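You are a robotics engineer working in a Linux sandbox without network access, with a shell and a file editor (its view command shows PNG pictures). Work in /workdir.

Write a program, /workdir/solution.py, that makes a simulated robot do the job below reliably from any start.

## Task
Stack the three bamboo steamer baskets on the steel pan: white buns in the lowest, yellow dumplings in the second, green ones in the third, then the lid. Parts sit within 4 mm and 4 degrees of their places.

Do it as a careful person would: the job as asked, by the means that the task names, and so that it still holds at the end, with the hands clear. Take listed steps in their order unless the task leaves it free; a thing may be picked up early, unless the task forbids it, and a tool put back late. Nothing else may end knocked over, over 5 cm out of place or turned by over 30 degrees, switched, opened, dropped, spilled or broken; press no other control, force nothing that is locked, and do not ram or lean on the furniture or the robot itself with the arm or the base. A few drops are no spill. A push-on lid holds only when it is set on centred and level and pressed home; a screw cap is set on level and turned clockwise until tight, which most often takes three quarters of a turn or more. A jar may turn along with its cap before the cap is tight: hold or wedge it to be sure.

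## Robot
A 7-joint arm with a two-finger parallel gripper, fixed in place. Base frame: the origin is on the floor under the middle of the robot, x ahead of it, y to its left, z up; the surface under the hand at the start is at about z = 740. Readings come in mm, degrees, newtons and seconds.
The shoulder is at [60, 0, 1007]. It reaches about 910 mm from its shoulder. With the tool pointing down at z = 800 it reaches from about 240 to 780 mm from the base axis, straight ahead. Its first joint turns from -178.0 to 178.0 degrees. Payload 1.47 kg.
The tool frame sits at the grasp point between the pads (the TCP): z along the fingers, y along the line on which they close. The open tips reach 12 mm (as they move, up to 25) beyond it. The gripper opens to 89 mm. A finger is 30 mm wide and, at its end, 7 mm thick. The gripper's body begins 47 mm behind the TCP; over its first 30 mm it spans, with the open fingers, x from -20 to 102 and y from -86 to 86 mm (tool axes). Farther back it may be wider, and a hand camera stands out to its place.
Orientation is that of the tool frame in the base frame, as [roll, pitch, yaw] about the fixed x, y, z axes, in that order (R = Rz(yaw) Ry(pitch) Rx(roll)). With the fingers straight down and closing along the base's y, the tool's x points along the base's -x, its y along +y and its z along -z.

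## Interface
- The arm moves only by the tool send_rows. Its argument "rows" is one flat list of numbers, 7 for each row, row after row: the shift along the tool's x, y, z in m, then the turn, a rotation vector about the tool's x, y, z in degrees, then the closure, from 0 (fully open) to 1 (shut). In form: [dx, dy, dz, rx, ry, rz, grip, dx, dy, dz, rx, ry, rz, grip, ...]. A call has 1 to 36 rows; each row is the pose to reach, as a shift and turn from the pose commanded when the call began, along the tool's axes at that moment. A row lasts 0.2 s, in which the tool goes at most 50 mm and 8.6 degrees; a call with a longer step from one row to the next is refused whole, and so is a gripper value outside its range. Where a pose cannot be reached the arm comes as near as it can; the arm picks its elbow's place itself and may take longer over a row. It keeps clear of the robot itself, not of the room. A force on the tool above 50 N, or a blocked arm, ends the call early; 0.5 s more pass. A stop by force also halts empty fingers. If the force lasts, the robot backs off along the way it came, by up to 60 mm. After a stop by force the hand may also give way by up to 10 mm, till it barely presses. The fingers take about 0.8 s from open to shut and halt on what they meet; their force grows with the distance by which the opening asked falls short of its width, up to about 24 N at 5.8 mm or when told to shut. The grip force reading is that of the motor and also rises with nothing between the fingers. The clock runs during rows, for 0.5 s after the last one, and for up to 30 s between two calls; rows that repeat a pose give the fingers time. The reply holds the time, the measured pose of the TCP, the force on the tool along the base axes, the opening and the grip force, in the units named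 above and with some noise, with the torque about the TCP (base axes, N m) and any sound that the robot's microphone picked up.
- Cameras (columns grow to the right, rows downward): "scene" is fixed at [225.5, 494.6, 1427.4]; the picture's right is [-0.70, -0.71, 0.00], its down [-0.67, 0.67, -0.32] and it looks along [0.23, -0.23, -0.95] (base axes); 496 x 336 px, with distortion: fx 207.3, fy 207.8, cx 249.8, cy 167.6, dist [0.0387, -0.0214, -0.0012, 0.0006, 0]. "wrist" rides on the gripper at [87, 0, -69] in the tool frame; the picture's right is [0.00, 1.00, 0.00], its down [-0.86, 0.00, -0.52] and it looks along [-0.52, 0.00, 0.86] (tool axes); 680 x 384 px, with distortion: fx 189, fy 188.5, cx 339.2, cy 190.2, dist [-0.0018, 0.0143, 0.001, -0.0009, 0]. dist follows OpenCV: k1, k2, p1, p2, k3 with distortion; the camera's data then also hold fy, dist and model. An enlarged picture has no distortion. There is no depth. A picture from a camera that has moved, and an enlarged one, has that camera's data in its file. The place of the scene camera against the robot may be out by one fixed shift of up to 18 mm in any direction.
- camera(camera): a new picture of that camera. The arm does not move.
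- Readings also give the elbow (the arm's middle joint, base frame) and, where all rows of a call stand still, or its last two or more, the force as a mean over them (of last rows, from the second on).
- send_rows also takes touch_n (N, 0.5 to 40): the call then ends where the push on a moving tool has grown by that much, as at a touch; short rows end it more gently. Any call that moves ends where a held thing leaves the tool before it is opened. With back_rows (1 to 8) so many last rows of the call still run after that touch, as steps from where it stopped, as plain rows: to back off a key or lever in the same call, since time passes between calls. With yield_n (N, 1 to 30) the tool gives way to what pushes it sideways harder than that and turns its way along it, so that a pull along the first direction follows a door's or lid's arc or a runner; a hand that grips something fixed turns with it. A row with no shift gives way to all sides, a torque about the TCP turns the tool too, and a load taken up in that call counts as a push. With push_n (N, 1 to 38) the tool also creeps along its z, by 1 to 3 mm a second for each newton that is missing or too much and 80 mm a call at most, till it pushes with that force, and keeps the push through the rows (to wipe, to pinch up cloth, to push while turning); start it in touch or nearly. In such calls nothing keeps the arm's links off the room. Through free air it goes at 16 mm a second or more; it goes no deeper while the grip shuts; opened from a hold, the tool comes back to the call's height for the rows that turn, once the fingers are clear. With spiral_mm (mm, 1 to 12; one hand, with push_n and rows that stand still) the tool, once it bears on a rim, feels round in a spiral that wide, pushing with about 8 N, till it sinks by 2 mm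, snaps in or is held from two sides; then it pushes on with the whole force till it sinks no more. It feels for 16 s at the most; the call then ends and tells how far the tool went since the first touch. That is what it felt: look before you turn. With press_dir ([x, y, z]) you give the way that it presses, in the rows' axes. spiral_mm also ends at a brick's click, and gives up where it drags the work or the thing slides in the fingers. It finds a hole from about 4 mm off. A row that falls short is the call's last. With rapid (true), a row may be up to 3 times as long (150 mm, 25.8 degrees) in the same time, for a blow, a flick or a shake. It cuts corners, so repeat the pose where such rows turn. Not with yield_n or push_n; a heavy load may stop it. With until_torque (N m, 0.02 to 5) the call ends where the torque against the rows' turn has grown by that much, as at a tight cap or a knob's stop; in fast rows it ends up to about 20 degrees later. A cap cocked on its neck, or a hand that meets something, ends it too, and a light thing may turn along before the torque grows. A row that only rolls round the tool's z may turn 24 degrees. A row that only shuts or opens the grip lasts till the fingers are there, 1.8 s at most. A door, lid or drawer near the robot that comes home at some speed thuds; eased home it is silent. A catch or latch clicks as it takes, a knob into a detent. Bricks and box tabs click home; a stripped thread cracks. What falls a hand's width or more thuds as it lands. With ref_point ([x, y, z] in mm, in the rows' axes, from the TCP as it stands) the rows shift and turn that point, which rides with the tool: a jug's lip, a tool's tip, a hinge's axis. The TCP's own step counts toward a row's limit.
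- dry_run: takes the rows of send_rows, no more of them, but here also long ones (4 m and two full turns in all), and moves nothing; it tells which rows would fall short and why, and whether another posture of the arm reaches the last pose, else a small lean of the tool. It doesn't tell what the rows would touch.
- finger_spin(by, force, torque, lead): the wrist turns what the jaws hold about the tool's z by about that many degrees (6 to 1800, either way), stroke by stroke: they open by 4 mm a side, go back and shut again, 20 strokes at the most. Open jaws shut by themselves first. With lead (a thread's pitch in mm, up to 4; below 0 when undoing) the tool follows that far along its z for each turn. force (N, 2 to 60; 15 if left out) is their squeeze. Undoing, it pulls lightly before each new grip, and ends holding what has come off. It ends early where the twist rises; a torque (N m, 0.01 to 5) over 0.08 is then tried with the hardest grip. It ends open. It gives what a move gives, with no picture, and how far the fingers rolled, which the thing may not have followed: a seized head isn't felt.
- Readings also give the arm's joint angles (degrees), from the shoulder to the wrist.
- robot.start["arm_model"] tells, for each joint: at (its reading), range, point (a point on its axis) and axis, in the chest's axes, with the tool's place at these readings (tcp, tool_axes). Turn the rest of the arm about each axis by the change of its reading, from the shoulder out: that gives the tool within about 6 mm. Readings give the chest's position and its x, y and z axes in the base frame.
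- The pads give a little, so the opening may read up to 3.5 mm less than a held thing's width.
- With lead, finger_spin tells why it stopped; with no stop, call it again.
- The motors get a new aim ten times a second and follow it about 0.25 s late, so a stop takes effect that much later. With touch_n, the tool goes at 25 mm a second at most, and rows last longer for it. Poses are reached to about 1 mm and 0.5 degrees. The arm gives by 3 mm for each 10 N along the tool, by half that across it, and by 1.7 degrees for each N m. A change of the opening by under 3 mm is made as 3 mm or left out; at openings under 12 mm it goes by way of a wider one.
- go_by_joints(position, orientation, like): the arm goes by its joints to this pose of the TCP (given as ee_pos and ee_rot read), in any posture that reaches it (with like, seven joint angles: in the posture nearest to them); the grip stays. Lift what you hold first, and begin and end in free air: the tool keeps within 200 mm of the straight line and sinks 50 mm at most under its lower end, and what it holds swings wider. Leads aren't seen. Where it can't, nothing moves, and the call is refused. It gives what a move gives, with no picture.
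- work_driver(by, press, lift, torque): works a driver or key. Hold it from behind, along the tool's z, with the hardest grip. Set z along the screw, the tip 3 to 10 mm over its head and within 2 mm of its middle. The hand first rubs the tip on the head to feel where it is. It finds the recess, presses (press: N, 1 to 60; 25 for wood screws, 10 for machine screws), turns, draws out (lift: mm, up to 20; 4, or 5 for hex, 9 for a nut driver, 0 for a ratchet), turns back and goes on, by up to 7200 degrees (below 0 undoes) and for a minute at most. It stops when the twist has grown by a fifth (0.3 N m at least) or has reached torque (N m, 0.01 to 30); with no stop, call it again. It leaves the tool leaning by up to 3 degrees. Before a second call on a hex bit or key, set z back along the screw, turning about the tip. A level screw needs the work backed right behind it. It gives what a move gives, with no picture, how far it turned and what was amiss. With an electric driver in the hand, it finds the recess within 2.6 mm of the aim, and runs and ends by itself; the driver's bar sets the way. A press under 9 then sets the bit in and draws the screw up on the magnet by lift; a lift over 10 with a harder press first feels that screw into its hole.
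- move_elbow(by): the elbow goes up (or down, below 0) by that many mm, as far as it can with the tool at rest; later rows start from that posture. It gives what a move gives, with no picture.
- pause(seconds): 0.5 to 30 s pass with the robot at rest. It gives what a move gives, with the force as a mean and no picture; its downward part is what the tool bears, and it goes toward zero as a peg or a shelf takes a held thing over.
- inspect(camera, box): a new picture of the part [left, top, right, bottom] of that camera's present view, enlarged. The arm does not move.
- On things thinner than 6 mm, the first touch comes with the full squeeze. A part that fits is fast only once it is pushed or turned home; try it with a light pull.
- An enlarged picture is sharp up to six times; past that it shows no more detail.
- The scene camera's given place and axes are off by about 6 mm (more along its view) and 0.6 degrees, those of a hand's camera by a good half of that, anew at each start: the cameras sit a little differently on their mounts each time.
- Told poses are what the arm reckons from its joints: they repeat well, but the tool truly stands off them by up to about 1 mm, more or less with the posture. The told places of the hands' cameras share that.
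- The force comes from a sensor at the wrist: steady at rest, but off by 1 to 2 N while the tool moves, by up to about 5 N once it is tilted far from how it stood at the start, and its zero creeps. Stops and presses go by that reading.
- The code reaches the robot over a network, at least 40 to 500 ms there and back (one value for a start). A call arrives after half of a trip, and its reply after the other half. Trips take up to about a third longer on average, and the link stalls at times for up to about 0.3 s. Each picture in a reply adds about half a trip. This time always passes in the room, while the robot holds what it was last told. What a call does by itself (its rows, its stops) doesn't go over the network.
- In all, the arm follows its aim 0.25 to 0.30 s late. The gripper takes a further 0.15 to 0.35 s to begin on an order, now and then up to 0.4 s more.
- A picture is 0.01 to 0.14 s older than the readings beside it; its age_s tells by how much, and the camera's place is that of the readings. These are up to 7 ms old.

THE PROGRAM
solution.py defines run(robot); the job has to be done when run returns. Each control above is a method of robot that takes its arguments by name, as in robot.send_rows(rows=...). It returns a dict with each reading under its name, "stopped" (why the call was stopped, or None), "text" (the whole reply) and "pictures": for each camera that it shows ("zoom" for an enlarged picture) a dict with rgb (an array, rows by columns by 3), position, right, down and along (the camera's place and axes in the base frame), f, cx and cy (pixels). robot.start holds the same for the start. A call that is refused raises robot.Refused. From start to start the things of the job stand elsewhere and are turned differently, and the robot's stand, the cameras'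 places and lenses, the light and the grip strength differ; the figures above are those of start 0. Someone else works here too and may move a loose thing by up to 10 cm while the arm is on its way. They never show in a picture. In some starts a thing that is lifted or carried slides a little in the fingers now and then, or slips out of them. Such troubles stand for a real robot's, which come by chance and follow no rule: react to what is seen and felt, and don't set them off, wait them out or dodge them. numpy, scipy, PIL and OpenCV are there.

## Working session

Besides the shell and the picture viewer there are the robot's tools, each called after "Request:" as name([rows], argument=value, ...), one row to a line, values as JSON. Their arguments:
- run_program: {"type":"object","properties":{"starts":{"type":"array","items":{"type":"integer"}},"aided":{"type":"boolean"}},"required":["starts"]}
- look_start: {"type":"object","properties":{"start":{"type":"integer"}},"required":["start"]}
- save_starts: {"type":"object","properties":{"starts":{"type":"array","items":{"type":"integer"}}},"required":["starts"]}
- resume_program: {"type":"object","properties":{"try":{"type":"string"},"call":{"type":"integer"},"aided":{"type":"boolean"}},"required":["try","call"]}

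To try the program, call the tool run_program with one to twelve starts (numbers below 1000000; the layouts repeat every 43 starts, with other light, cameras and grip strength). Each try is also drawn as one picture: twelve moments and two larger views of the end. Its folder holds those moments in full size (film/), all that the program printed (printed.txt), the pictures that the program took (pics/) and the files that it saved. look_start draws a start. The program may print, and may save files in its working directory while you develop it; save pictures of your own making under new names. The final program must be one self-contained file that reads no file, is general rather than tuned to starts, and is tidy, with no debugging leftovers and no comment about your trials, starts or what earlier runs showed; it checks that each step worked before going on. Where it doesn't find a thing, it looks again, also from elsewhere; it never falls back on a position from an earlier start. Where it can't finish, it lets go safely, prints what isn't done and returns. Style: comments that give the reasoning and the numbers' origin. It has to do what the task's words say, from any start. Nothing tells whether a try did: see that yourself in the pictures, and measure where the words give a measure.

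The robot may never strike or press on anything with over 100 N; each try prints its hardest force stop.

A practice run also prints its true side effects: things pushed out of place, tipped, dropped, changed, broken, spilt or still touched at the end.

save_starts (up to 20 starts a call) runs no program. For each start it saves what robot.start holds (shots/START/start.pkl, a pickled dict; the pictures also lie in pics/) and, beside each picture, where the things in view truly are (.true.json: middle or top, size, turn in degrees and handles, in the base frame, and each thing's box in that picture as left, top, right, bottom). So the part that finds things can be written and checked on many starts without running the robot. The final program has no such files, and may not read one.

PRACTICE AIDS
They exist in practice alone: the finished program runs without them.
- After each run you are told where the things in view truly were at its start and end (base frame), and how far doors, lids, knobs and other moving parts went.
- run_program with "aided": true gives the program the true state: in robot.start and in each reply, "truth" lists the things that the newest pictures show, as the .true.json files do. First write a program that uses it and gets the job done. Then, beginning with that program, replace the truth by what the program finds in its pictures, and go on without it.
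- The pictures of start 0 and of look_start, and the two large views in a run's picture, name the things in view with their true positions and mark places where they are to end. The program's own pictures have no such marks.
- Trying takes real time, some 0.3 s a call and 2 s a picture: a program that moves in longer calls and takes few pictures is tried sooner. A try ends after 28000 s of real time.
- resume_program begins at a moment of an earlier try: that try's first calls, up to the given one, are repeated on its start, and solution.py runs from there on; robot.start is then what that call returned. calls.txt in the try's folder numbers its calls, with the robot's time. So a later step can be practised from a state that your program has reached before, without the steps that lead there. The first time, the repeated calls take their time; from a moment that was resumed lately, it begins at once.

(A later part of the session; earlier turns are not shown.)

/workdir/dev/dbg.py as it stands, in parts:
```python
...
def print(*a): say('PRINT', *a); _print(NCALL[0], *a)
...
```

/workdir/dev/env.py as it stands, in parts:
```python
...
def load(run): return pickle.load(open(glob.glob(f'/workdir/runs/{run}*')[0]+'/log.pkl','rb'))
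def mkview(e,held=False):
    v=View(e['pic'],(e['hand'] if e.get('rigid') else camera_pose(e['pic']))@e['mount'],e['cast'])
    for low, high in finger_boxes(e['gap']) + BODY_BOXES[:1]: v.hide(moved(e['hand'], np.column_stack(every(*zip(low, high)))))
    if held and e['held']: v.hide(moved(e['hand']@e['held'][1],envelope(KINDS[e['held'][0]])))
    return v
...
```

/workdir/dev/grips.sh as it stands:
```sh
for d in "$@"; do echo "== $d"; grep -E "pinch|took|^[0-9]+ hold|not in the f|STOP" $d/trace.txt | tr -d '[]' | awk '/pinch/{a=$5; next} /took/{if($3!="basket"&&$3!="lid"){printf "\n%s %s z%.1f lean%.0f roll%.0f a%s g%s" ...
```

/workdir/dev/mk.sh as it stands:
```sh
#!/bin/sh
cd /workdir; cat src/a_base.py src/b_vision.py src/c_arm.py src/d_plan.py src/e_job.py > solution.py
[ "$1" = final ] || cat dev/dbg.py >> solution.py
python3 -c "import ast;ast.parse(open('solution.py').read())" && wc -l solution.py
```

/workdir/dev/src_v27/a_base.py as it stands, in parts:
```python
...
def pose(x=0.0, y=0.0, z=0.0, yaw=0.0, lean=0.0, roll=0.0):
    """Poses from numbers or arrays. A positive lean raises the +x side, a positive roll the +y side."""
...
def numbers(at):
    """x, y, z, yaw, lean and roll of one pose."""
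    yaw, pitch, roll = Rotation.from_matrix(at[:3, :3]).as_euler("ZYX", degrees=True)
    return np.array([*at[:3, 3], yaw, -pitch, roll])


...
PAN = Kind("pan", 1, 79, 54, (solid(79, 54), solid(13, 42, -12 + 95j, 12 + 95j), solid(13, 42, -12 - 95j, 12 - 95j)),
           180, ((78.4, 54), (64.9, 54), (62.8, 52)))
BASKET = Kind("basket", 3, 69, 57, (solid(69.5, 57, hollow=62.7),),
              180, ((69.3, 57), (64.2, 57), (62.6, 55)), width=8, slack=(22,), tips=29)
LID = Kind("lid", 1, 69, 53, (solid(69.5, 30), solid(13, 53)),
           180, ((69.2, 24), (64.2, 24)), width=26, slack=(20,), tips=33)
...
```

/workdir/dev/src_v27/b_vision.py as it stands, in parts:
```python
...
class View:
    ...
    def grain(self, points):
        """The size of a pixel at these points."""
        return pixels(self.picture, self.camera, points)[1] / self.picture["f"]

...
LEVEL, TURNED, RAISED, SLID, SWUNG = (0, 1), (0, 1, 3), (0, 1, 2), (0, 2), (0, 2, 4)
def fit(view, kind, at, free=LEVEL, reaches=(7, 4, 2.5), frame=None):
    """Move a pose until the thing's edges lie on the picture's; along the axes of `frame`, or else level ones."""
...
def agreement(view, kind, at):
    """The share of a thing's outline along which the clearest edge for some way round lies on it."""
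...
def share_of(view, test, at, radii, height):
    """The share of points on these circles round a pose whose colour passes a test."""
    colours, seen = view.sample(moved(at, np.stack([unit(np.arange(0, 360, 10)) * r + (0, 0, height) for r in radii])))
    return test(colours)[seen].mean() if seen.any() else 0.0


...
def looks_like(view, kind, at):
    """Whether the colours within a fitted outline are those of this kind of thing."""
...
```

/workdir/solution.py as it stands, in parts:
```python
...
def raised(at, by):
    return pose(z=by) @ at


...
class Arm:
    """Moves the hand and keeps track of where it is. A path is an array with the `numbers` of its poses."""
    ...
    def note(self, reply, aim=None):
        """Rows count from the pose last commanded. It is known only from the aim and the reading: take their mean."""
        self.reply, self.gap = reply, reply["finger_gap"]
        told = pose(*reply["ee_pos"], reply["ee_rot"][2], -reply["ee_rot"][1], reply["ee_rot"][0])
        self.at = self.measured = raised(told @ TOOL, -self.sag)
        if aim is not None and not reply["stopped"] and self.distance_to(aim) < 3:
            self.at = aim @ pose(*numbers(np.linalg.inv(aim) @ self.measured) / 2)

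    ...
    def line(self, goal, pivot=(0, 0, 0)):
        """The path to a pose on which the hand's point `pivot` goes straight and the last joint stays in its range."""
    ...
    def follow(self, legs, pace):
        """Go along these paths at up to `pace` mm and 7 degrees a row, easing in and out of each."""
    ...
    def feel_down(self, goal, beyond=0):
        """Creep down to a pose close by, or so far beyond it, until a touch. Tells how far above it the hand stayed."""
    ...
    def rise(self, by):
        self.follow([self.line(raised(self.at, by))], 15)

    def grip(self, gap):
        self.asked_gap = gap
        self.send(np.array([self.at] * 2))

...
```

```bash
cd /workdir; cat runs/055_start39/trace.txt; echo; sed -n '/^3[3-9][0-9] /,$p' runs/055_start38/trace.txt | cut -c1-200 | head -90; cat dev/env.py dev/show.py
```

```text
5 scan [218.1 586.8 740. ] [('tray', 229, 592), ('bun', 271, 641), ('bun', 349, 632), ('bun', 251, 716), ('open', 294, 570), ('open', 221, 583), ('open', 151, 604), ('open', 197, 654), ('cres', 184, 476), ('cres', 238, 515), ('cres', 119, 537)]
7 scan [209.9 599.9 740. ] [('bun', 271, 641), ('bun', 349, 632), ('bun', 251, 716), ('open', 294, 570), ('open', 221, 583), ('open', 151, 604), ('open', 197, 654), ('cres', 184, 476), ('cres', 238, 515), ('cres', 119, 537), ('tray', 230, 593)]
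10 scan [359.9 499.9 740. ] [('bun', 271, 641), ('bun', 349, 632), ('bun', 251, 716), ('open', 294, 570), ('open', 221, 583), ('open', 151, 604), ('open', 197, 654), ('cres', 184, 476), ('cres', 238, 515), ('cres', 119, 537), ('tray', 224, 590)]
13 scan [109.9 449.9 740. ] [('bun', 271, 641), ('bun', 349, 632), ('bun', 251, 716), ('open', 294, 570), ('open', 221, 583), ('open', 151, 604), ('open', 197, 654), ('cres', 184, 476), ('cres', 238, 515), ('cres', 119, 537), ('tray', 224, 590), ('lid', 287, 330)]
16 scan [  9.9 599.9 740. ] [('bun', 271, 641), ('bun', 349, 632), ('bun', 251, 716), ('open', 294, 570), ('open', 221, 583), ('open', 151, 604), ('open', 197, 654), ('cres', 184, 476), ('cres', 238, 515), ('cres', 119, 537), ('tray', 224, 590), ('lid', 287, 330)]
19 scan [259.9 349.9 740. ] [('bun', 271, 641), ('bun', 349, 632), ('bun', 251, 716), ('open', 294, 570), ('open', 221, 583), ('open', 151, 604), ('open', 197, 654), ('cres', 184, 476), ('cres', 238, 515), ('cres', 119, 537), ('tray', 224, 590), ('lid', 287, 330)]
21 scan [-90.1 449.9 740. ] [('bun', 271, 641), ('bun', 349, 632), ('bun', 251, 716), ('open', 294, 570), ('open', 221, 583), ('open', 151, 604), ('open', 197, 654), ('cres', 184, 476), ('cres', 238, 515), ('cres', 119, 537), ('tray', 224, 590), ('lid', 287, 330)]
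21 PRINT Stopped: no pan is to be seen. Not done: basket, white bun, basket, yellow dumpling, basket, green dumpling, lid.

331   pinch True asked 26.9 27.2 0.2
331 took cres [ 60.7 569.6 770.9 -29.    0.1   0.4] tw -119 st 492 gap 27.2 F 0.2 width 28.0
333 hold 27.2 0.7 err [-0.5  0.3 -0.4] yaw -0.1 tilt 10.3/10
334   offset [ 1.3 -0.8  0. ] raised [ 0.6 -0.3 -1.3]
336   down short 0.5  [-0.2, -0.3, -0.3] [380.3 461.3 925.2  -7.1   0.2  -9.8] tw -62 st 552 xy 0.8
340 review cres top err [-0.8  0.   0.5] yaw 0.0 tilt 0.0/0 
     miss cres 2.3 rad -0.7 tan 1.3 dz 0.0 turn -0.5 pan 0.3 err [-0.8  0.   0. ] yaw 0.3 tilt 0.0/0 
     miss cres 1.4 rad 1.0 tan 0.1 dz 0.0 turn 1.2 pan 0.3 err [-0.4 -0.5  0. ] yaw -0.0 tilt 0.0/0
342 fetch cres [130.8 522.4 744.  -16.9] err [-1.2 -0.6  0. ] yaw 0.1 tilt 0.0/0
342 grip cost 16.2 
346   down short 0.3  [0.0, -0.4, -0.2] [135.1 523.1 772.5 -16.8  -0.   -3.9] tw -99 st 469 xy 0.3
352   pinch True asked 26.9 26.8 0.2
352 took cres [135.  523.  772.4 -16.8  -0.   -3.9] tw -99 st 469 gap 26.8 F 0.2 width 28.0
354 PRINT green dumpling: it is not in the fingers; trying again
357 review cres top err [-1.1  0.1  0.5] yaw 0.0 tilt 0.0/0 
     miss cres 2.2 rad -0.6 tan 1.2 dz 0.0 turn -0.3 pan 0.3 err [-1.1 -0.1  0. ] yaw 0.4 tilt 0.0/0 
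     miss cres 1.5 rad 1.1 tan 0.1 dz 0.0 turn 1.2 pan 0.3 err [-0.8 -0.4  0. ] yaw -0.1 tilt 0.0/0
360 scan [209.8 600.1 740. ] [('lid', 234, 370), ('tray', 155, 640), ('cres', 131, 523)]
362 fetch cres [131.1 522.2 744.  -15.9] err [-0.9  0.2  0. ] yaw 0.1 tilt 0.0/0
362 grip cost 16.8 
366   down short 0.3  [-0.1, -0.2, -0.2] [134.5 523.4 772.5 164.1   0.4   3.9] tw 82 st 470 xy 0.2
372   pinch True asked 26.9 26.8 0.3
372 took cres [134.5 523.3 772.5 164.1   0.4   3.9] tw 82 st 469 gap 26.8 F 0.3 width 28.0
375 PRINT green dumpling: it is not in the fingers; trying again
378 review cres top err [-0.9  0.1  0.5] yaw 0.0 tilt 0.0/0 
     miss cres 2.2 rad -0.6 tan 1.2 dz 0.0 turn -0.5 pan 0.3 err [-1.  -0.1  0. ] yaw 0.3 tilt 0.0/0 
     miss cres 1.4 rad 1.1 tan 0.2 dz 0.0 turn 1.3 pan 0.3 err [-0.6 -0.5  0. ] yaw 0.1 tilt 0.0/0
381 scan [209.8 600.1 740. ] [('lid', 235, 369), ('tray', 155, 639), ('cres', 131, 522)]
383 fetch cres [131.3 522.3 744.  -14. ] err [-0.7  0.3  0. ] yaw 1.0 tilt 0.0/0
383 grip cost 25.1 
387   down short 0.3  [-0.3, -0.3, -0.4] [134.6 523.3 772.5 -14.2  -0.   -3.8] tw -96 st 469 xy 0.5
393   pinch True asked 26.9 26.8 0.6
393 took cres [134.6 523.3 772.6 -14.2  -0.   -3.8] tw -96 st 469 gap 26.8 F 0.6 width 28.0
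395 PRINT green dumpling: it is not in the fingers; trying again
398 review cres top err [-1.   0.   0.5] yaw 0.0 tilt 0.0/0 
     miss cres 2.3 rad -0.7 tan 1.2 dz 0.0 turn -0.3 pan 0.3 err [-1.  0.  0.] yaw 0.4 tilt 0.0/0 
     miss cres 1.3 rad 1.0 tan 0.0 dz 0.0 turn 1.0 pan 0.3 err [-0.6 -0.5  0. ] yaw -0.2 tilt 0.0/0
401 scan [209.8 600.1 740. ] [('lid', 234, 369), ('tray', 156, 639), ('cres', 131, 522)]
403 fetch cres [130.9 522.  744.  -13.3] err [-1.1 -0.   0. ] yaw -0.3 tilt 0.0/0
403 grip cost 25.4 
407   down short 0.4  [0.0, -0.2, -0.1] [134.8 523.1 772.6 166.4  -0.2   4.1] tw 85 st 471 xy 0.3
413   pinch True asked 26.9 26.8 0.3
413 took cres [134.4 524.2 773.  166.4   0.3   4.2] tw 85 st 472 gap 26.8 F 0.3 width 28.0
416 PRINT green dumpling: it is not in the fingers; trying again
419 review cres top err [-0.9  0.1  0.5] yaw 0.0 tilt 0.0/0 
     miss cres 2.3 rad -0.6 tan 1.3 dz 0.0 turn -0.3 pan 0.3 err [-0.9 -0.1  0. ] yaw 0.4 tilt 0.0/0 
     miss cres 1.4 rad 1.1 tan 0.2 dz 0.0 turn 1.2 pan 0.3 err [-0.6 -0.5  0. ] yaw -0.0 tilt 0.0/0
422 scan [209.8 600.1 740. ] [('lid', 234, 370), ('tray', 156, 639), ('cres', 130, 523)]
424 fetch cres [130.7 522.8 744.  -11.2] err [-0.3 -0.2  0. ] yaw 0.8 tilt 0.0/0
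424 grip cost 33.0 
428   down short 0.3  [-0.1, -0.1, -0.3] [134.4 523.6 772.5 -11.8  -0.4  -3.9] tw -94 st 470 xy 0.2
434   pinch True asked 26.9 27.6 0.0
434 took cres [134.4 523.6 772.6 -11.8  -0.4  -3.9] tw -94 st 470 gap 27.6 F 0.0 width 28.0
436 PRINT green dumpling: it is not in the fingers; trying again
439 review cres top err [-1.1  0.   0.5] yaw 0.0 tilt 0.0/0 
     miss cres 2.2 rad -0.7 tan 1.2 dz 0.0 turn -0.3 pan 0.3 err [-1.1 -0.   0. ] yaw 0.4 tilt 0.0/0 
     miss cres 1.4 rad 1.1 tan 0.1 dz 0.0 turn 1.3 pan 0.3 err [-0.8 -0.5  0. ] yaw 0.0 tilt 0.0/0
442 scan [209.8 600.1 740. ] [('lid', 234, 369), ('tray', 155, 639), ('cres', 130, 522)]
444 fetch cres [130.4 522.7 744.  -10.8] err [-0.6 -0.3  0. ] yaw 1.2 tilt 0.0/0
444 grip cost 33.5 
448   down short -0.1  [-0.3, -0.2, -0.2] [134.  523.7 772.1 168.2  -0.    3.9] tw 86 st 470 xy 0.1
454   pinch True asked 26.9 27.2 0.0
454 took cres [134.  523.7 772.3 168.2  -0.    3.9] tw 86 st 470 gap 27.2 F 0.0 width 28.0
457 hold 26.8 0.4 err [-0.  -0.1 -0. ] yaw -0.2 tilt 9.7/11
458   offset [ 0.9 -0.3  0. ] raised [ 0.6  0.1 -1. ]
460   down short -0.2  [0.0, -0.2, -0.4] [406.4 502.8 925.6 -67.2   0.1  14. ] tw -123 st 508 xy 0.3
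464 review cres top err [-0.7  0.6  0.5] yaw 0.0 tilt 0.0/0 
     miss cres 2.2 rad -0.5 tan 1.2 dz 0.0 turn -0.4 pan 0.3 err [-0.7  0.4  0. ] yaw 0.4 tilt 0.0/0 
     miss cres 2.2 rad 1.1 tan -0.4 dz 0.0 turn 0.8 pan 0.3 err [-0.7  0.3  0. ] yaw -0.4 tilt 0.0/0 
     miss cres 1.5 rad 1.2 tan 0.1 dz 0.0 turn 1.2 pan 0.3 err [-0.5  0.2  0. ] yaw -0.1 tilt 0.0/0
466 review lid top err [-1.   0.2  0.5] yaw 0.0 tilt 0.0/0
468 fetch lid [235.3 361.9 740.  140.1] err [-0.7 -1.1  0.5] yaw 0.1 tilt 0.0/0
468 grip cost 0.0 
472   down short -0.6  [-0.1, -0.2, -0.2] [235.9 362.1 796.9  50.2   0.1  -0.2] tw -14 st 328 xy 0.4
473 took lid [235.9 362.2 797.   50.2   0.1  -0.2] tw -14 st 329 gap 26.0 F 27.7 width 26.0
475 hold 26.0 28.0 err [-1.   0.5 -1.2] yaw -0.4 tilt 0.2/0
476   offset [0.3 0.3 0. ] raised [ 0.3  0.2 -1.2]
478   down short -0.4 touch [-0.4, -0.4, 0.3] [382.2 490.7 990.9  82.6   0.1   0.2] tw 26 st 561 xy 0.4
482 review lid top err [-1.   0.2  0.5] yaw 0.0 tilt 0.0/0 
     miss lid 1.0 rad 0.1 tan 0.2 dz -0.3 turn -0.4 pan 0.3 err [-1.   0.1  0.2] yaw 0.3 tilt 0.0/0
482 PRINT Done: the steamer is stacked and closed.
import sys,time,pickle,glob
exec(''.join(open(f'/workdir/src/{n}.py').read() for n in ('a_base','b_vision','c_arm','d_plan','e_job')))
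np.set_printoptions(precision=1,suppress=True,linewidth=200)
NAMES = {PAN: 'pan', BASKET: 'basket', LID: 'lid', BUN: 'bun', YELLOW: 'open', GREEN: 'cres', TRAY: 'tray'}
KINDS={v:k for k,v in NAMES.items()}
def load(run): return pickle.load(open(glob.glob(f'/workdir/runs/{run}*')[0]+'/log.pkl','rb'))
def mkview(e,held=False):
    v=View(e['pic'],(e['hand'] if e.get('rigid') else camera_pose(e['pic']))@e['mount'],e['cast'])
    for low, high in finger_boxes(e['gap']) + BODY_BOXES[:1]: v.hide(moved(e['hand'], np.column_stack(every(*zip(low, high)))))
    if held and e['held']: v.hide(moved(e['hand']@e['held'][1],envelope(KINDS[e['held'][0]])))
    return v
def montage(ims,cols,name='/workdir/dev/z.png',w=680,h=385):
    ims=[cv2.resize(im,(w,h),interpolation=cv2.INTER_AREA) for im in ims]
    while len(ims)%cols: ims.append(0*ims[0])
    cv2.imwrite(name,np.vstack([np.hstack(ims[i:i+cols]) for i in range(0,len(ims),cols)])[...,::-1])
# usage: show.py RUN COLS call...
exec(open('/workdir/dev/env.py').read())
L=load(sys.argv[1]); want=[int(a) for a in sys.argv[3:]]; ims=[]
for e in L:
    if e['call'] in want:
        im=e['pic']['rgb'].copy(); v=mkview(e,True)
        c,_=cv2.findContours((v.clear<.5).astype(np.uint8),cv2.RETR_LIST,cv2.CHAIN_APPROX_SIMPLE); cv2.drawContours(im,c,-1,(0,255,255),1)
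        cv2.putText(im,f"{e['call']} {e['who'][-2:]}",(5,20),0,.6,(255,0,0),2); ims.append(im)
cols=int(sys.argv[2]); montage(ims,cols,w=min(680,1400//cols),h=min(680,1400//cols)*385//680)
```

View /workdir/runs/055_start39/film.png

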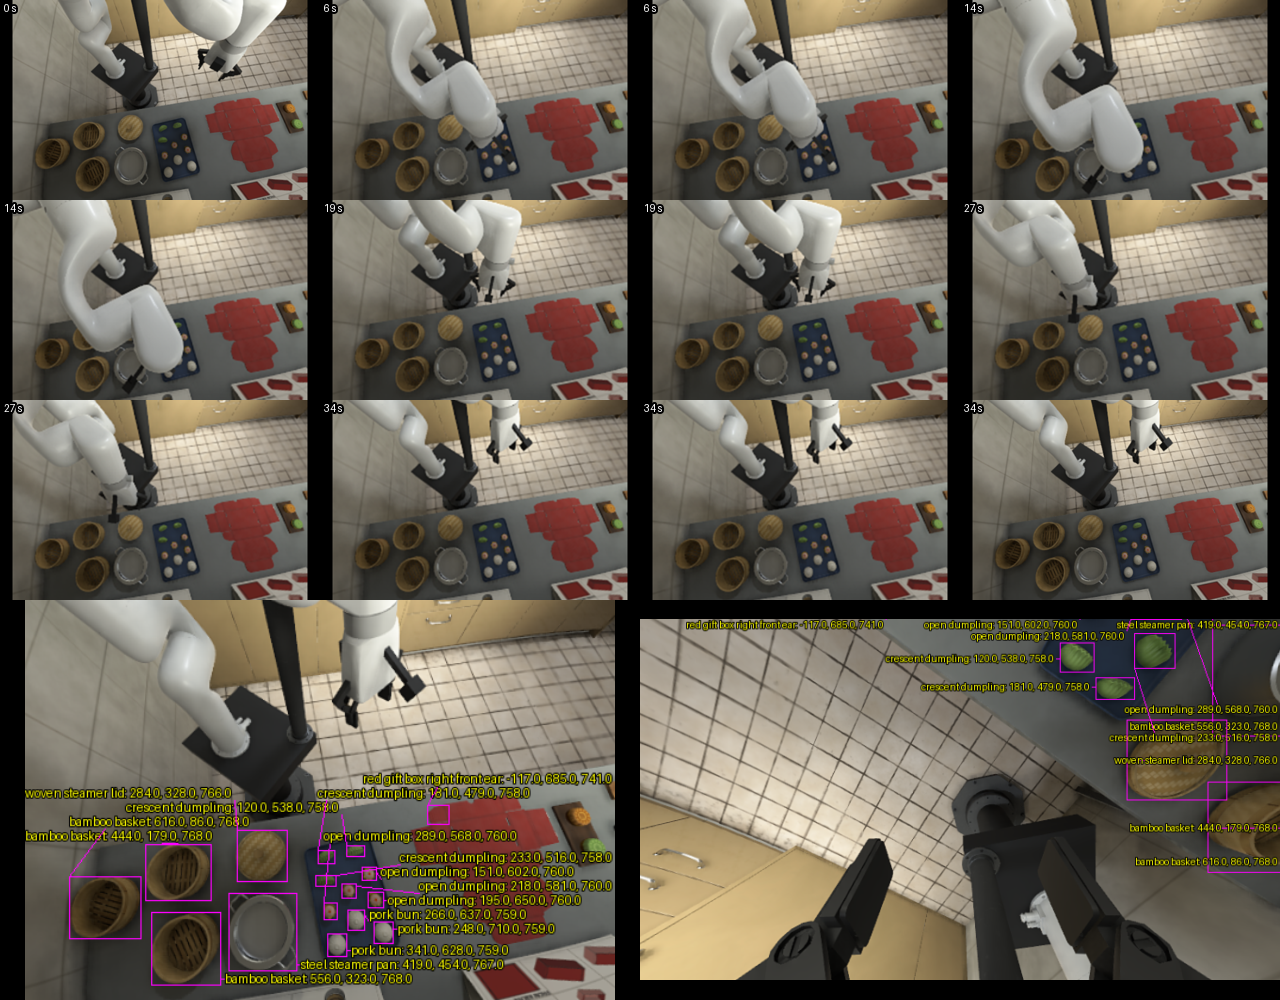

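```bash
cd /workdir; cat > dev/t40.py <<'E'
exec(open('/workdir/dev/env.py').read())
L=load('055_start39')
print('cast',L[0]['cast'])
for e in L:
    print(e['call'],e['who'][-2:],e['pic']['rgb'].shape, numbers(e['hand']))
    if e['args'] and e['args'][0] is not None and e['args'][1]>150: continue
    v=mkview(e)
    for kind,c in ((PAN,(419,454)),(LID,(284,328)),(BASKET,(444,179)),(BASKET,(556,323))):
        at=pose(*c,740); f=fit(v,kind,at)
        print('   ',kind.name,numbers(f)[:2]-c,'agree %.2f'%agreement(v,kind,f),looks_like(v,kind,f),'grain %.2f'%v.grain(at[:3,3]), 'bamboo %.2f'%share_of(v,is_bamboo,f,(66,),kind.rings[0][1]), 'grey',[round(share_of(v, is_grey, f, radii, PAN.height),2) for radii in ((68, 72, 76), (15, 30, 45, 60))])
E
python3 dev/t40.py; python3 dev/show.py 055_start39 2 2 3 4 5 9 10 18 19
```

```text
cast [ 0. -0.  0.]
2 ['scan', 'view'] (384, 680, 3) [200.6 520.5 971.2  74.9  14.2   0.1]
    pan [5.2 0.7] agree 0.36 True grain 1.73 bamboo 0.00 grey [np.float64(1.0), np.float64(1.0)]
    lid [1.6 2.4] agree 0.65 True grain 1.98 bamboo 1.00 grey [np.float64(0.71), np.float64(0.14)]
    basket [7.5 5.6] agree 0.38 True grain 2.13 bamboo 1.00 grey [np.float64(0.16), np.float64(0.02)]
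    basket [1.5 0.1] agree 0.42 True grain 1.87 bamboo 1.00 grey [np.float64(0.15), np.float64(0.0)]
3 ['notice', 'view'] (385, 680, 3) [200.6 520.5 971.2  74.9  14.2   0.1]
    pan [ 2.4 -9.7] agree 0.28 True grain 0.57 bamboo 0.00 grey [np.float64(1.0), np.float64(1.0)]
    lid [0. 0.] agree 0.00 False grain 0.65 bamboo 0.00 grey [0.0, 0.0]
    basket [0. 0.] agree 0.00 False grain 0.70 bamboo 1.00 grey [np.float64(0.0), np.float64(0.0)]
    basket [1.1 0.3] agree 0.48 True grain 0.62 bamboo 0.92 grey [np.float64(0.18), np.float64(0.0)]
4 ['notice', 'view'] (385, 680, 3) [200.6 520.5 971.2  74.9  14.2   0.1]
    pan [0. 0.] agree 0.00 False grain 0.43 bamboo 0.00 grey [0.0, 0.0]
    lid [0. 0.] agree 0.00 False grain 0.49 bamboo 0.00 grey [np.float64(1.0), 0.0]
    basket [0.3 1.5] agree 0.60 True grain 0.53 bamboo 0.94 grey [np.float64(0.08), np.float64(0.11)]
    basket [0. 0.] agree 0.00 False grain 0.47 bamboo 0.67 grey [np.float64(0.5), np.float64(0.0)]
5 ['notice_food', 'view'] (385, 680, 3) [200.6 520.5 971.2  74.9  14.2   0.1]
7 ['scan', 'view'] (384, 680, 3) [193.1 534.6 971.5  76.   14.   -0.3]
    pan [-0.5  4. ] agree 0.25 True grain 1.77 bamboo 0.00 grey [np.float64(1.0), np.float64(1.0)]
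    lid [3.7 3.3] agree 0.71 True grain 2.01 bamboo 1.00 grey [np.float64(0.69), np.float64(0.14)]
    basket [ 5.2 -6.1] agree 0.42 True grain 2.18 bamboo 1.00 grey [np.float64(0.0), np.float64(0.0)]
    basket [1.9 0.3] agree 0.38 True grain 1.92 bamboo 1.00 grey [np.float64(0.15), np.float64(0.0)]
9 ['scan', 'view'] (384, 680, 3) [291.7 500.5 970.3  -0.9  13.9   0. ]
    pan [ 5.4 -2.1] agree 0.38 True grain 1.52 bamboo 0.00 grey [np.float64(1.0), np.float64(1.0)]
    lid [ 3.6 -4. ] agree 0.78 True grain 1.73 bamboo 1.00 grey [np.float64(0.65), np.float64(0.11)]
    basket [-0.7 -1.9] agree 0.38 True grain 1.47 bamboo 0.78 grey [np.float64(0.33), np.float64(0.0)]
    basket [0. 0.] agree 0.00 False grain 1.30 bamboo 1.00 grey [np.float64(0.24), 0.0]
10 ['notice', 'view'] (385, 680, 3) [291.7 500.5 970.3  -0.9  13.9   0. ]
    pan [0. 0.] agree 0.00 False grain 0.54 bamboo 0.00 grey [0.0, 0.0]
    lid [0. 0.] agree 0.00 False grain 0.61 bamboo 1.00 grey [np.float64(0.69), np.float64(0.0)]
    basket [-0.6 -0.6] agree 0.56 True grain 0.52 bamboo 0.89 grey [np.float64(0.22), np.float64(0.0)]
    basket [0. 0.] agree 0.00 False grain 0.46 bamboo 0.00 grey [np.float64(0.29), 0.0]
12 ['scan', 'view'] (384, 680, 3) [ 48.  421.9 971.   23.4  14.1   0.2]
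    pan [0. 0.] agree 0.00 False grain 1.17 bamboo 0.00 grey [0.0, 0.0]
    lid [3.8 0.5] agree 0.75 True grain 1.44 bamboo 1.00 grey [np.float64(0.48), np.float64(0.06)]
    basket [0. 0.] agree 0.00 False grain 1.30 bamboo 0.00 grey [0.0, 0.0]
    basket [0. 0.] agree 0.00 False grain 1.06 bamboo 0.00 grey [0.0, 0.0]
13 ['notice', 'view'] (385, 680, 3) [ 48.  421.9 971.   23.4  14.1   0.2]
    pan [0. 0.] agree 0.00 False grain 0.39 bamboo 0.00 grey [0.0, 0.0]
    lid [3.  1.5] agree 0.74 True grain 0.49 bamboo 1.00 grey [np.float64(0.52), np.float64(0.05)]
    basket [0. 0.] agree 0.00 False grain 0.44 bamboo 0.00 grey [0.0, 0.0]
    basket [0. 0.] agree 0.00 False grain 0.35 bamboo 0.00 grey [0.0, 0.0]
15 ['scan', 'view'] (384, 680, 3) [-19.  538.4 971.2  65.   14.   -0. ]
    pan [14.4 -1.1] agree 0.00 True grain 1.55 bamboo 0.00 grey [np.float64(1.0), np.float64(1.0)]
    lid [3.4 5. ] agree 0.38 True grain 1.82 bamboo 1.00 grey [np.float64(0.64), np.float64(0.19)]
    basket [0. 0.] agree 0.00 False grain 1.93 bamboo 1.00 grey [np.float64(0.33), np.float64(0.0)]
    basket [0. 0.] agree 0.00 False grain 1.65 bamboo 0.00 grey [0.0, 0.0]
16 ['notice', 'view'] (385, 680, 3) [-19.  538.4 971.2  65.   14.   -0. ]
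    pan [0. 0.] agree 0.00 False grain 0.50 bamboo 0.00 grey [0.0, 0.0]
    lid [4.6 7.2] agree 0.56 True grain 0.59 bamboo 1.00 grey [np.float64(0.66), np.float64(0.17)]
    basket [6.  1.2] agree 0.50 True grain 0.62 bamboo 0.91 grey [np.float64(0.21), np.float64(0.0)]
    basket [0. 0.] agree 0.00 False grain 0.53 bamboo 0.00 grey [0.0, 0.0]
18 ['scan', 'view'] (384, 680, 3) [200.7 314.6 971.4  30.3  14.   -0.2]
    pan [0. 0.] agree 0.00 True grain 1.32 bamboo 0.00 grey [np.float64(1.0), np.float64(1.0)]
    lid [ 6.2 -0.1] agree 0.50 True grain 1.60 bamboo 1.00 grey [np.float64(0.94), np.float64(0.0)]
    basket [ 5.9 -3.5] agree 0.24 True grain 1.51 bamboo 1.00 grey [np.float64(0.14), np.float64(0.0)]
    basket [0. 0.] agree 0.00 False grain 1.24 bamboo 0.00 grey [0.0, 0.0]
19 ['notice', 'view'] (385, 680, 3) [200.7 314.6 971.4  30.3  14.   -0.2]
    pan [0. 0.] agree 0.00 False grain 0.53 bamboo 0.00 grey [0.0, 0.0]
    lid [0. 0.] agree 0.00 False grain 0.64 bamboo 0.00 grey [np.float64(1.0), np.float64(0.0)]
    basket [ 4.7 -3. ] agree 0.35 True grain 0.61 bamboo 1.00 grey [np.float64(0.14), np.float64(0.0)]
    basket [0. 0.] agree 0.00 False grain 0.50 bamboo 0.00 grey [0.0, 0.0]
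21 ['scan', 'view'] (384, 680, 3) [-103.7  382.8  971.5   78.3   14.1    0. ]
    pan [0. 0.] agree 0.00 False grain 1.45 bamboo 0.00 grey [0.0, 0.0]
    lid [0.8 4.4] agree 0.36 True grain 1.69 bamboo 1.00 grey [np.float64(0.48), np.float64(0.1)]
    basket [0. 0.] agree 0.00 False grain 1.86 bamboo 0.00 grey [0.0, 0.0]
    basket [0. 0.] agree 0.00 False grain 1.61 bamboo 0.00 grey [0.0, 0.0]
```

View /workdir/dev/z.png

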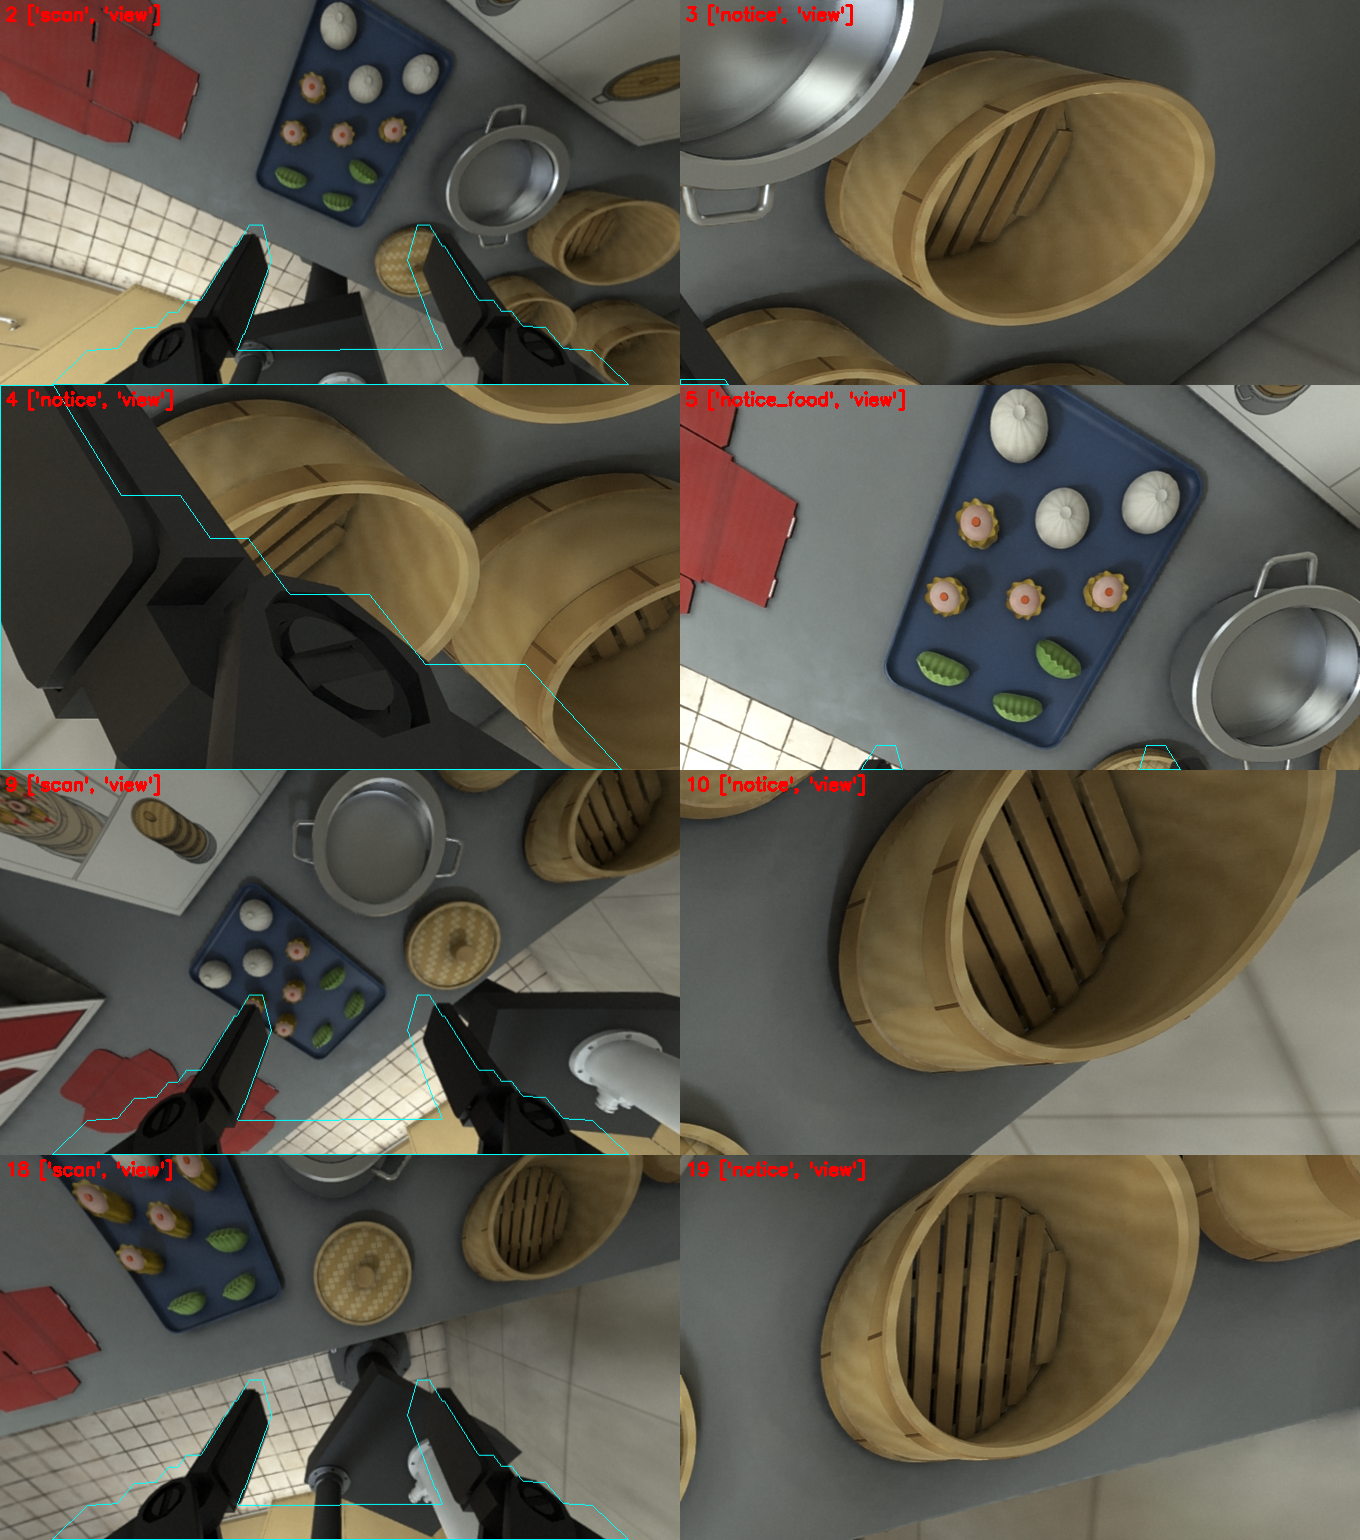

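```bash
cd /workdir; cat > dev/t40.py <<'E'
exec(open('/workdir/dev/env.py').read())
L=load('055_start39')
for e in L:
    if e['call'] not in (2,7,9,18,3,19): continue
    v=mkview(e)
    for kind,c in ((PAN,(419,454)),(LID,(284,328)),(BASKET,(444,179)),(BASKET,(556,323))):
        best=max((fit(v,kind,pose(*c,740+dz),RAISED) for dz in (0,6,12)),key=lambda f:agreement(v,kind,f))
        print(e['call'],'   ',kind.name,numbers(best)[:3]-(*c,740),'agree %.2f'%agreement(v,kind,best))
E
python3 dev/t40.py; grep -h " cal " runs/04[4-9]*/trace.txt runs/05*/trace.txt | sed 's/.*miss/miss/' | sort -u -k3 | cut -c1-70 | head -60
```

```text
2     pan [-0.1  6.3 14.7] agree 0.95
2     lid [ 0.9 17.4 17.6] agree 0.81
2     basket [ 52.5 -66.1 -45.5] agree 0.58
2     basket [ 3.9  6.7 13.1] agree 0.90
3     pan [5.3 2.3 9.5] agree 1.00
3     lid [0. 0. 0.] agree 0.00
3     basket [0. 0. 0.] agree 0.00
3     basket [ 5.6  4.6 11.5] agree 0.95
7     pan [-0.4  6.9 14.5] agree 0.93
7     lid [ 0.7 30.6 34.3] agree 0.89
7     basket [ 20.3 -25.6 -13.8] agree 0.51
7     basket [ 3.8  7.  12.9] agree 0.80
9     pan [ 2.1 -0.6 12.5] agree 1.00
9     lid [ 5.  -1.  13.1] agree 0.72
9     basket [ 5.8 -0.2 12.4] agree 0.92
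9     basket [0. 0. 0.] agree 0.00
18     pan [0. 0. 0.] agree 0.00
18     lid [ 3.7 -0.1 12.2] agree 0.99
18     basket [ 5.4  0.8 11.7] agree 0.86
18     basket [0. 0. 0.] agree 0.00
19     pan [0. 0. 0.] agree 0.00
19     lid [0. 0. 0.] agree 0.00
19     basket [ 5.3 -0.  11.3] agree 0.96
19     basket [0. 0. 0.] agree 0.00
miss 0.11 [-0.2, 2.41, 7.64, 0.13, 0.08, 0.18] cast [0.  2.5 5.3]
miss 0.13 [-0.34, 1.96, 7.8, 0.15, 0.08, 0.06] cast [0.  2.5 5.3]
miss 0.13 [-0.37, 5.59, 4.29, -0.24, -0.02, -0.07] cast [0.  2.5 5.5]
miss 0.13 [-0.39, -0.71, 0.66, -0.01, 0.3, 0.05] cast [ 0.  -3.6  1.1]
miss 0.13 [-0.53, 1.65, 7.67, 0.14, -0.01, -0.01] cast [0.  2.5 5.4]
miss 0.10 [-0.64, 2.56, 3.21, 0.1, -0.13, -0.24] cast [ 0.  -5.3  0.2]
miss 0.12 [-0.73, 2.01, -1.87, 0.1, -0.07, 0.41] cast [ 0.  -0.7  3.1]
miss 0.07 [-0.85, 0.19, 2.94, -0.08, 0.04, 0.13] cast [0.  5.6 6.9]
miss 0.07 [-0.87, -1.1, -0.06, -0.1, 0.2, -0.09] cast [ 0.  -3.6  1.1]
miss 0.12 [-0.88, -3.25, -3.21, 0.13, -0.03, 0.34] cast [ 0.  -1.9  5.
miss 0.06 [-0.9, 1.14, 3.93, -0.13, -0.14, 0.07] cast [0.  0.2 5. ]
miss 0.10 [-1.12, -0.94, 2.1, 0.1, 0.12, 0.18] cast [0.  2.5 2.2]
miss 0.07 [-1.43, -0.71, 1.06, -0.07, 0.07, -0.01] cast [ 0.  -3.6  1.
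miss 0.10 [-1.56, -2.11, 5.9, -0.01, -0.01, 0.06] cast [0.  0.7 0.4]
miss 0.14 [-1.59, 1.27, 4.35, -0.2, -0.35, 0.06] cast [0.  0.5 4.6]
miss 0.05 [-1.99, 2.31, -2.14, 0.05, 0.01, 0.17] cast [0.  5.  5.2]
miss 0.10 [-2.21, 0.19, -4.95, 0.23, -0.06, -0.05] cast [ 0.  -4.3 -0.
miss 0.09 [-2.54, -2.56, -2.37, 0.08, 0.02, 0.18] cast [ 0.  -4.1  8.5
miss 0.11 [-2.71, 1.83, -3.17, 0.3, -0.11, 0.14] cast [ 0.  -2.9  1.9]
miss 0.12 [-2.71, 1.87, -2.65, 0.28, -0.12, 0.19] cast [ 0.  -2.9  1.9
miss 0.12 [-2.76, 1.6, -2.63, 0.4, -0.15, 0.15] cast [ 0.  -2.9  1.9]
miss 0.11 [-3.66, 0.46, -2.98, 0.29, 0.12, 0.07] cast [0.  6.5 7.9]
miss 0.08 [0.34, -2.73, 5.13, -0.02, 0.24, 0.27] cast [ 0.  -1.2  5.8]
miss 0.19 [0.45, -0.37, -2.12, 0.63, 0.14, 0.01] cast [ 0.   2.  10.6]
miss 0.09 [0.6, -2.79, -5.89, -0.16, 0.05, -0.17] cast [0.  3.9 6.4]
miss 0.09 [0.7, -2.68, -7.07, -0.41, 0.03, -0.19] cast [0.  3.9 6.4]
miss 0.09 [0.72, -2.62, -6.87, -0.46, 0.05, -0.15] cast [0.  3.9 6.4]
miss 0.11 [1.38, -0.05, -3.61, -0.04, 0.07, -0.19] cast [0.  4.4 5.7]
miss 0.08 [1.57, 3.18, 2.75, -0.05, 0.08, 0.05] cast [ 0.  -2.5  4.3]
miss 0.08 [2.69, -1.09, -0.73, -0.04, -0.16, 0.08] cast [0.  2.2 3.3]
miss 0.08 [2.8, -0.53, 6.14, 0.01, 0.01, 0.0] cast [ 0.  -0.1  2.8]
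miss 0.09 [2.81, 0.29, 1.9, -0.09, -0.01, -0.17] cast [ 0.  -3.3  1.3]
miss 0.10 [3.35, -0.14, -6.44, -0.17, 0.11, -0.17] cast [0.  3.1 4.1]
miss 0.22 [3.5, -1.4, -1.98, -1.26, 0.05, 0.25] cast [0.  1.6 8.6]
miss 0.13 [4.06, -0.01, -0.77, -0.11, 0.47, -0.06] cast [ 0.  -1.3  6.
```

```bash
cd /workdir; sh dev/grips.sh runs/044* runs/051* runs/055* | grep -E "cres" | sed 's/^[0-9]* //' | awk '{r=$4; sub("roll","",r); r=(r<0?-r:r); l=$3; sub("lean","",l); l=(l<0?-l:l); k=(r>2?"R":"-") (l>3?"L":"-") " " $5; n[k]++; if($0~/LOST/) lost[k]++} END{for(k in n) print k,n[k],lost[k]+0}' | sort; sh dev/grips.sh runs/044* runs/051* runs/055* | grep -E "LOST|=="; grep -n -i "hunt\|squirt\|dent" -r dev/*.py dev/notes* 2>/dev/null | head; ls dev
```

```text
-- a26.3 1 0
-- a26.6 3 0
-- a26.9 68 0
-L a26.9 1 0
R- a26.9 13 5
== runs/044_start1
== runs/044_start12
== runs/044_start14
== runs/044_start16
== runs/044_start19
100 bun z772.2 lean-5 roll-0 a41.1 g41.3 LOST STOP@112 STOP@120
== runs/044_start20
== runs/044_start22
== runs/044_start23
== runs/051_start24
== runs/051_start25
== runs/051_start26
== runs/051_start27
175 open z781.8 lean10 roll0 a31.7 g31.9 LOST
== runs/051_start28
== runs/051_start29
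== runs/051_start30
241 open z781.1 lean-5 roll-0 a31.7 g32.3 LOST
== runs/051_start31
== runs/051_start32
== runs/051_start34
== runs/051_start35
== runs/051_start37
87 bun z771.5 lean-5 roll-0 a42.1 g42.4 LOST
== runs/055_start13
== runs/055_start16
== runs/055_start2
== runs/055_start38
352 cres z772.4 lean-0 roll-4 a26.9 g26.8 LOST
372 cres z772.5 lean0 roll4 a26.9 g26.8 LOST
393 cres z772.6 lean-0 roll-4 a26.9 g26.8 LOST
413 cres z773.0 lean0 roll4 a26.9 g26.8 LOST
434 cres z772.6 lean-0 roll-4 a26.9 g27.6 LOST
== runs/055_start39
== runs/055_start40
== runs/055_start41
== runs/055_start7
dev/p1.py:3: ("Food dents at 7 N; its holds give about 3 N.","Food dents at 7 N; its holds give about 2 N."),
dev/p3.py:18:('''        """Set the opening. On soft food the fingers can hunt for a second or two: wait until they have settled."""
dev/p3.py:27:        """On soft food the fingers can hunt, even after seeming at rest. Wait for a quiet second and a half."""
A.pkl
B.pkl
M.pkl
common.py
conv.py
dbg.py
e1.py
e10.py
e11.py
e12.py
e13.py
e14.py
e15.py
e16.py
e17.py
e18.py
e19.py
e2.py
e20.py
e21.py
e22.py
e23.py
e24.py
e25.py
e3.py
e4.py
e5.py
e6.py
e7.py
e8.py
e9.py
env.py
grips.sh
lay.py
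lay2.py
leaf.png
lib0.py
lib1.py
m0.png
m1.png
m2.png
m3.png
mk.sh
mkbuns.py
mont.py
mz.py
p1.py
p2.py
p3.py
p4.py
rect.py
rect2.py
show.py
src_v21
src_v22
src_v23
src_v24
src_v25
src_v26
src_v27
sub.py
surv.py
t1.py
t10.py
t11.py
t12.py
t13.py
t14.py
t15.py
t16.py
t17.py
t18.py
t19.py
t2.py
t20.py
t21.py
t22.py
t23.py
t24.py
t25.py
t26.py
t27.py
t28.py
t29.py
t3.py
t30.py
t31.py
t32.py
t4.py
t40.py
t5.py
t6.py
t7.py
t8.py
t9.py
v1.py
v2.py
v3.py
v4.py
v5.py
z.png
z2.png
```

```bash
cd /workdir; head -12 runs/055_start38/trace.txt | cut -c1-220; sed -n 340,350p runs/055_start38/calls.txt | cut -c1-200; cat dev/e24.py | head -60
```

```text
6 scan [154.1 629.8 740. ] [('pan', 385, 494), ('lid', 234, 377), ('basket', 524, 361), ('tray', 157, 647), ('bun', 189, 700), ('bun', 265, 704), ('bun', 159, 769), ('open', 223, 636), ('open', 150, 637), ('open', 81, 64
11 scan [359.8 400.1 740. ] [('tray', 157, 647), ('bun', 189, 700), ('bun', 265, 704), ('bun', 159, 769), ('open', 223, 636), ('open', 150, 637), ('open', 81, 646), ('open', 117, 701), ('cres', 132, 529), ('cres', 177, 5
13   down short 0.5 touch [-0.2, -0.2, 0.6] [242.3 500.3 765.3  70.   -0.    0. ] tw 0 st 456 xy 0.3
24 cal [4, 4, 4, 4, 4] miss 0.13 [-0.37, 5.59, 4.29, -0.24, -0.02, -0.07] cast [0.  2.5 5.5]
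26 scan [416.8 328.8 740. ] [('tray', 157, 647), ('bun', 189, 700), ('bun', 265, 704), ('bun', 159, 769), ('open', 223, 636), ('open', 150, 637), ('open', 81, 646), ('open', 117, 701), ('cres', 132, 529), ('cres', 177, 5
28 fetch pan [382.8 489.3 740.  172.8] err [-0.2  0.3  0. ] yaw -0.2 tilt 0.0/0
30 review basket top err [-0.6  0.3  0. ] yaw -0.3 tilt 0.0/0
32 fetch basket [520.7 358.3 740.  -20.5] err [-0.3  0.3  0.5] yaw -0.5 tilt 0.0/0
32 grip cost 0.0 
36   down short 0.0  [-0.1, -0.2, 0.2] [459.8 382.1 793.5  69.7   0.1   0. ] tw 26 st 478 xy 0.4
37 took basket [459.8 382.1 793.6  69.7   0.1   0. ] tw 26 st 478 gap 7.6 F 28.1 width 8.0
39 hold 7.6 28.1 err [-0.8  0.5 -0.2] yaw -0.2 tilt 0.1/0
340 701.8 s inspect
341 705.1 s send_rows
342 705.4 s inspect
343 711.0 s send_rows
344 711.3 s inspect
345 714.7 s send_rows
346 719.7 s send_rows
347 721.2 s send_rows
348 722.4 s send_rows
349 723.6 s send_rows
350 724.9 s send_rows
import pickle
def run(robot):
    job=Job(robot); arm=job.arm; rng=np.random.default_rng(int(abs(robot.start['ee_pos'][0])*10)); D=[]
    np.set_printoptions(precision=1, suppress=True, linewidth=200)
    job.survey(); job.do_step(BASKET); job.putting_costs=lambda k,p,w,t=None:(None,np.zeros((1,len(w))))
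    pan=job.room.stack[0].at[:3,3]; tray=job.room.of(TRAY)[0].at
    side=pan+unit(-44)*190-unit(46)*10
    def record(tag):
        r=robot.camera(camera='wrist'); return r['truth']
    for i,kind in enumerate(rng.permutation([BUN,BUN,BUN,YELLOW,YELLOW,YELLOW,GREEN,GREEN,GREEN])):
      try:
        thing=job.fetch(kind); job.tried=[]; job.take(thing,kind.places)
        where=i%3; spot=(thing.at[:3,3]*1,side+unit(60*i)*45-(0,0,0),pan+(0,0,57)+unit(40*i)*25)[where]
        lean,roll=(rng.uniform(20,60),0) if kind is not GREEN else (rng.uniform(0,40),rng.uniform(-45,45))
        h=pose(yaw=arm.heading(pose(*spot))+rng.uniform(-60,60),lean=lean,roll=roll); h[:3,3]=spot+(0,0,rng.uniform(75,100))-h[:3,:3]@job.held.at[:3,3]
        job.travel(h); job.held=None; arm.grip(70); arm.rise(30)
        for k,turn in enumerate((None,-100,0,100)):
            if turn is None: job.look_down(spot,job.HIGH); v=job.eyes.view(spot,200)
            else:
                hd=pose(yaw=arm.heading(pose(*c))+turn,lean=10); hd[:3,3]=c+(0,0,95)-unit(yaw_of(hd))*10
                if arm.out_of_reach(hd)>0: continue
                job.look_from(hd); v=job.eyes.view(c,60)
            T=robot.camera(camera='wrist')['truth']
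            if turn is None:
                C=[t for t in T if kind.name.split()[-1] in t['name'] and {BUN:'bun',YELLOW:'open',GREEN:'cres'}[kind] in t['name'] and (t['tilt']>3 or not any(np.linalg.norm(np.array(t['centre'][:2])-o.at[:2,3])<4 for o in job.room.loose))]
                C=[t for t in C if not any(np.linalg.norm(np.array(t['centre'])-d['t']['centre'])<4 for d in D)]
                if not C: print(kind.name,'gone'); break
                t=min(C,key=lambda t:np.linalg.norm(np.array(t['centre'][:2])-spot[:2])); c=np.array(t['centre'])
                print(kind.name,('tray','counter','basket')[where],'lean %.0f roll %.0f'%(lean,roll),'off %.0f'%np.linalg.norm(c[:2]-spot[:2]),t['centre'][2],'tilt',t['tilt'],t['foot_top_z'])
            D.append(dict(kind=kind.name,where=where,i=i,t=t,truth=T,pic=v.picture,hand=arm.measured,gap=arm.gap,cast=job.eyes.cast,mount=job.eyes.mount,rigid=True,held=None,turn=turn))
            if t['tilt']<3: break
      except (Again,Trouble) as e: print(kind.name,e); job.let_go()
    pickle.dump(D,open('log.pkl','wb'))
```

```bash
cd /workdir; cat > dev/e26.py <<'E'

def run(robot):
    arm=Arm.__new__(Arm); arm.robot=robot; arm.asked_gap=32; arm.sag=0.5; arm.shoulder=np.array([60,0,1007.]); arm.note(robot.start)
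    base=arm.measured; print(numbers(base))
    def where():
        T=[t for t in robot.camera(camera='wrist')['truth'] if 'cres' in t['name'] and t['centre'][0]<250]
        return [(t['centre'],t['yaw'],t['tilt']) for t in T]
    for dz,gap in ((0,26.9),(0,26.3),(0,25.7),(0,25),(-1,26.9),(-1,26.3),(1,26.3),(1,25.7),(0,24),(0,26.9)):
        h=raised(base,dz); arm.follow([arm.line(h)],10); F=[]
        for _ in range(7): arm.grip(gap); F.append(arm.reply['grasp_force'])
        g=arm.gap; arm.rise(40); w=where(); f2=arm.reply['grasp_force']
        arm.feel_down(h); arm.grip(33)
        print(dz,gap,'F',F,'mean %.2f'%np.mean(F[1:]),'gap',g,'lifted',w,f2)
E
sh dev/mk.sh final; cat dev/e26.py >> solution.py
```

```text
1682 solution.py
```

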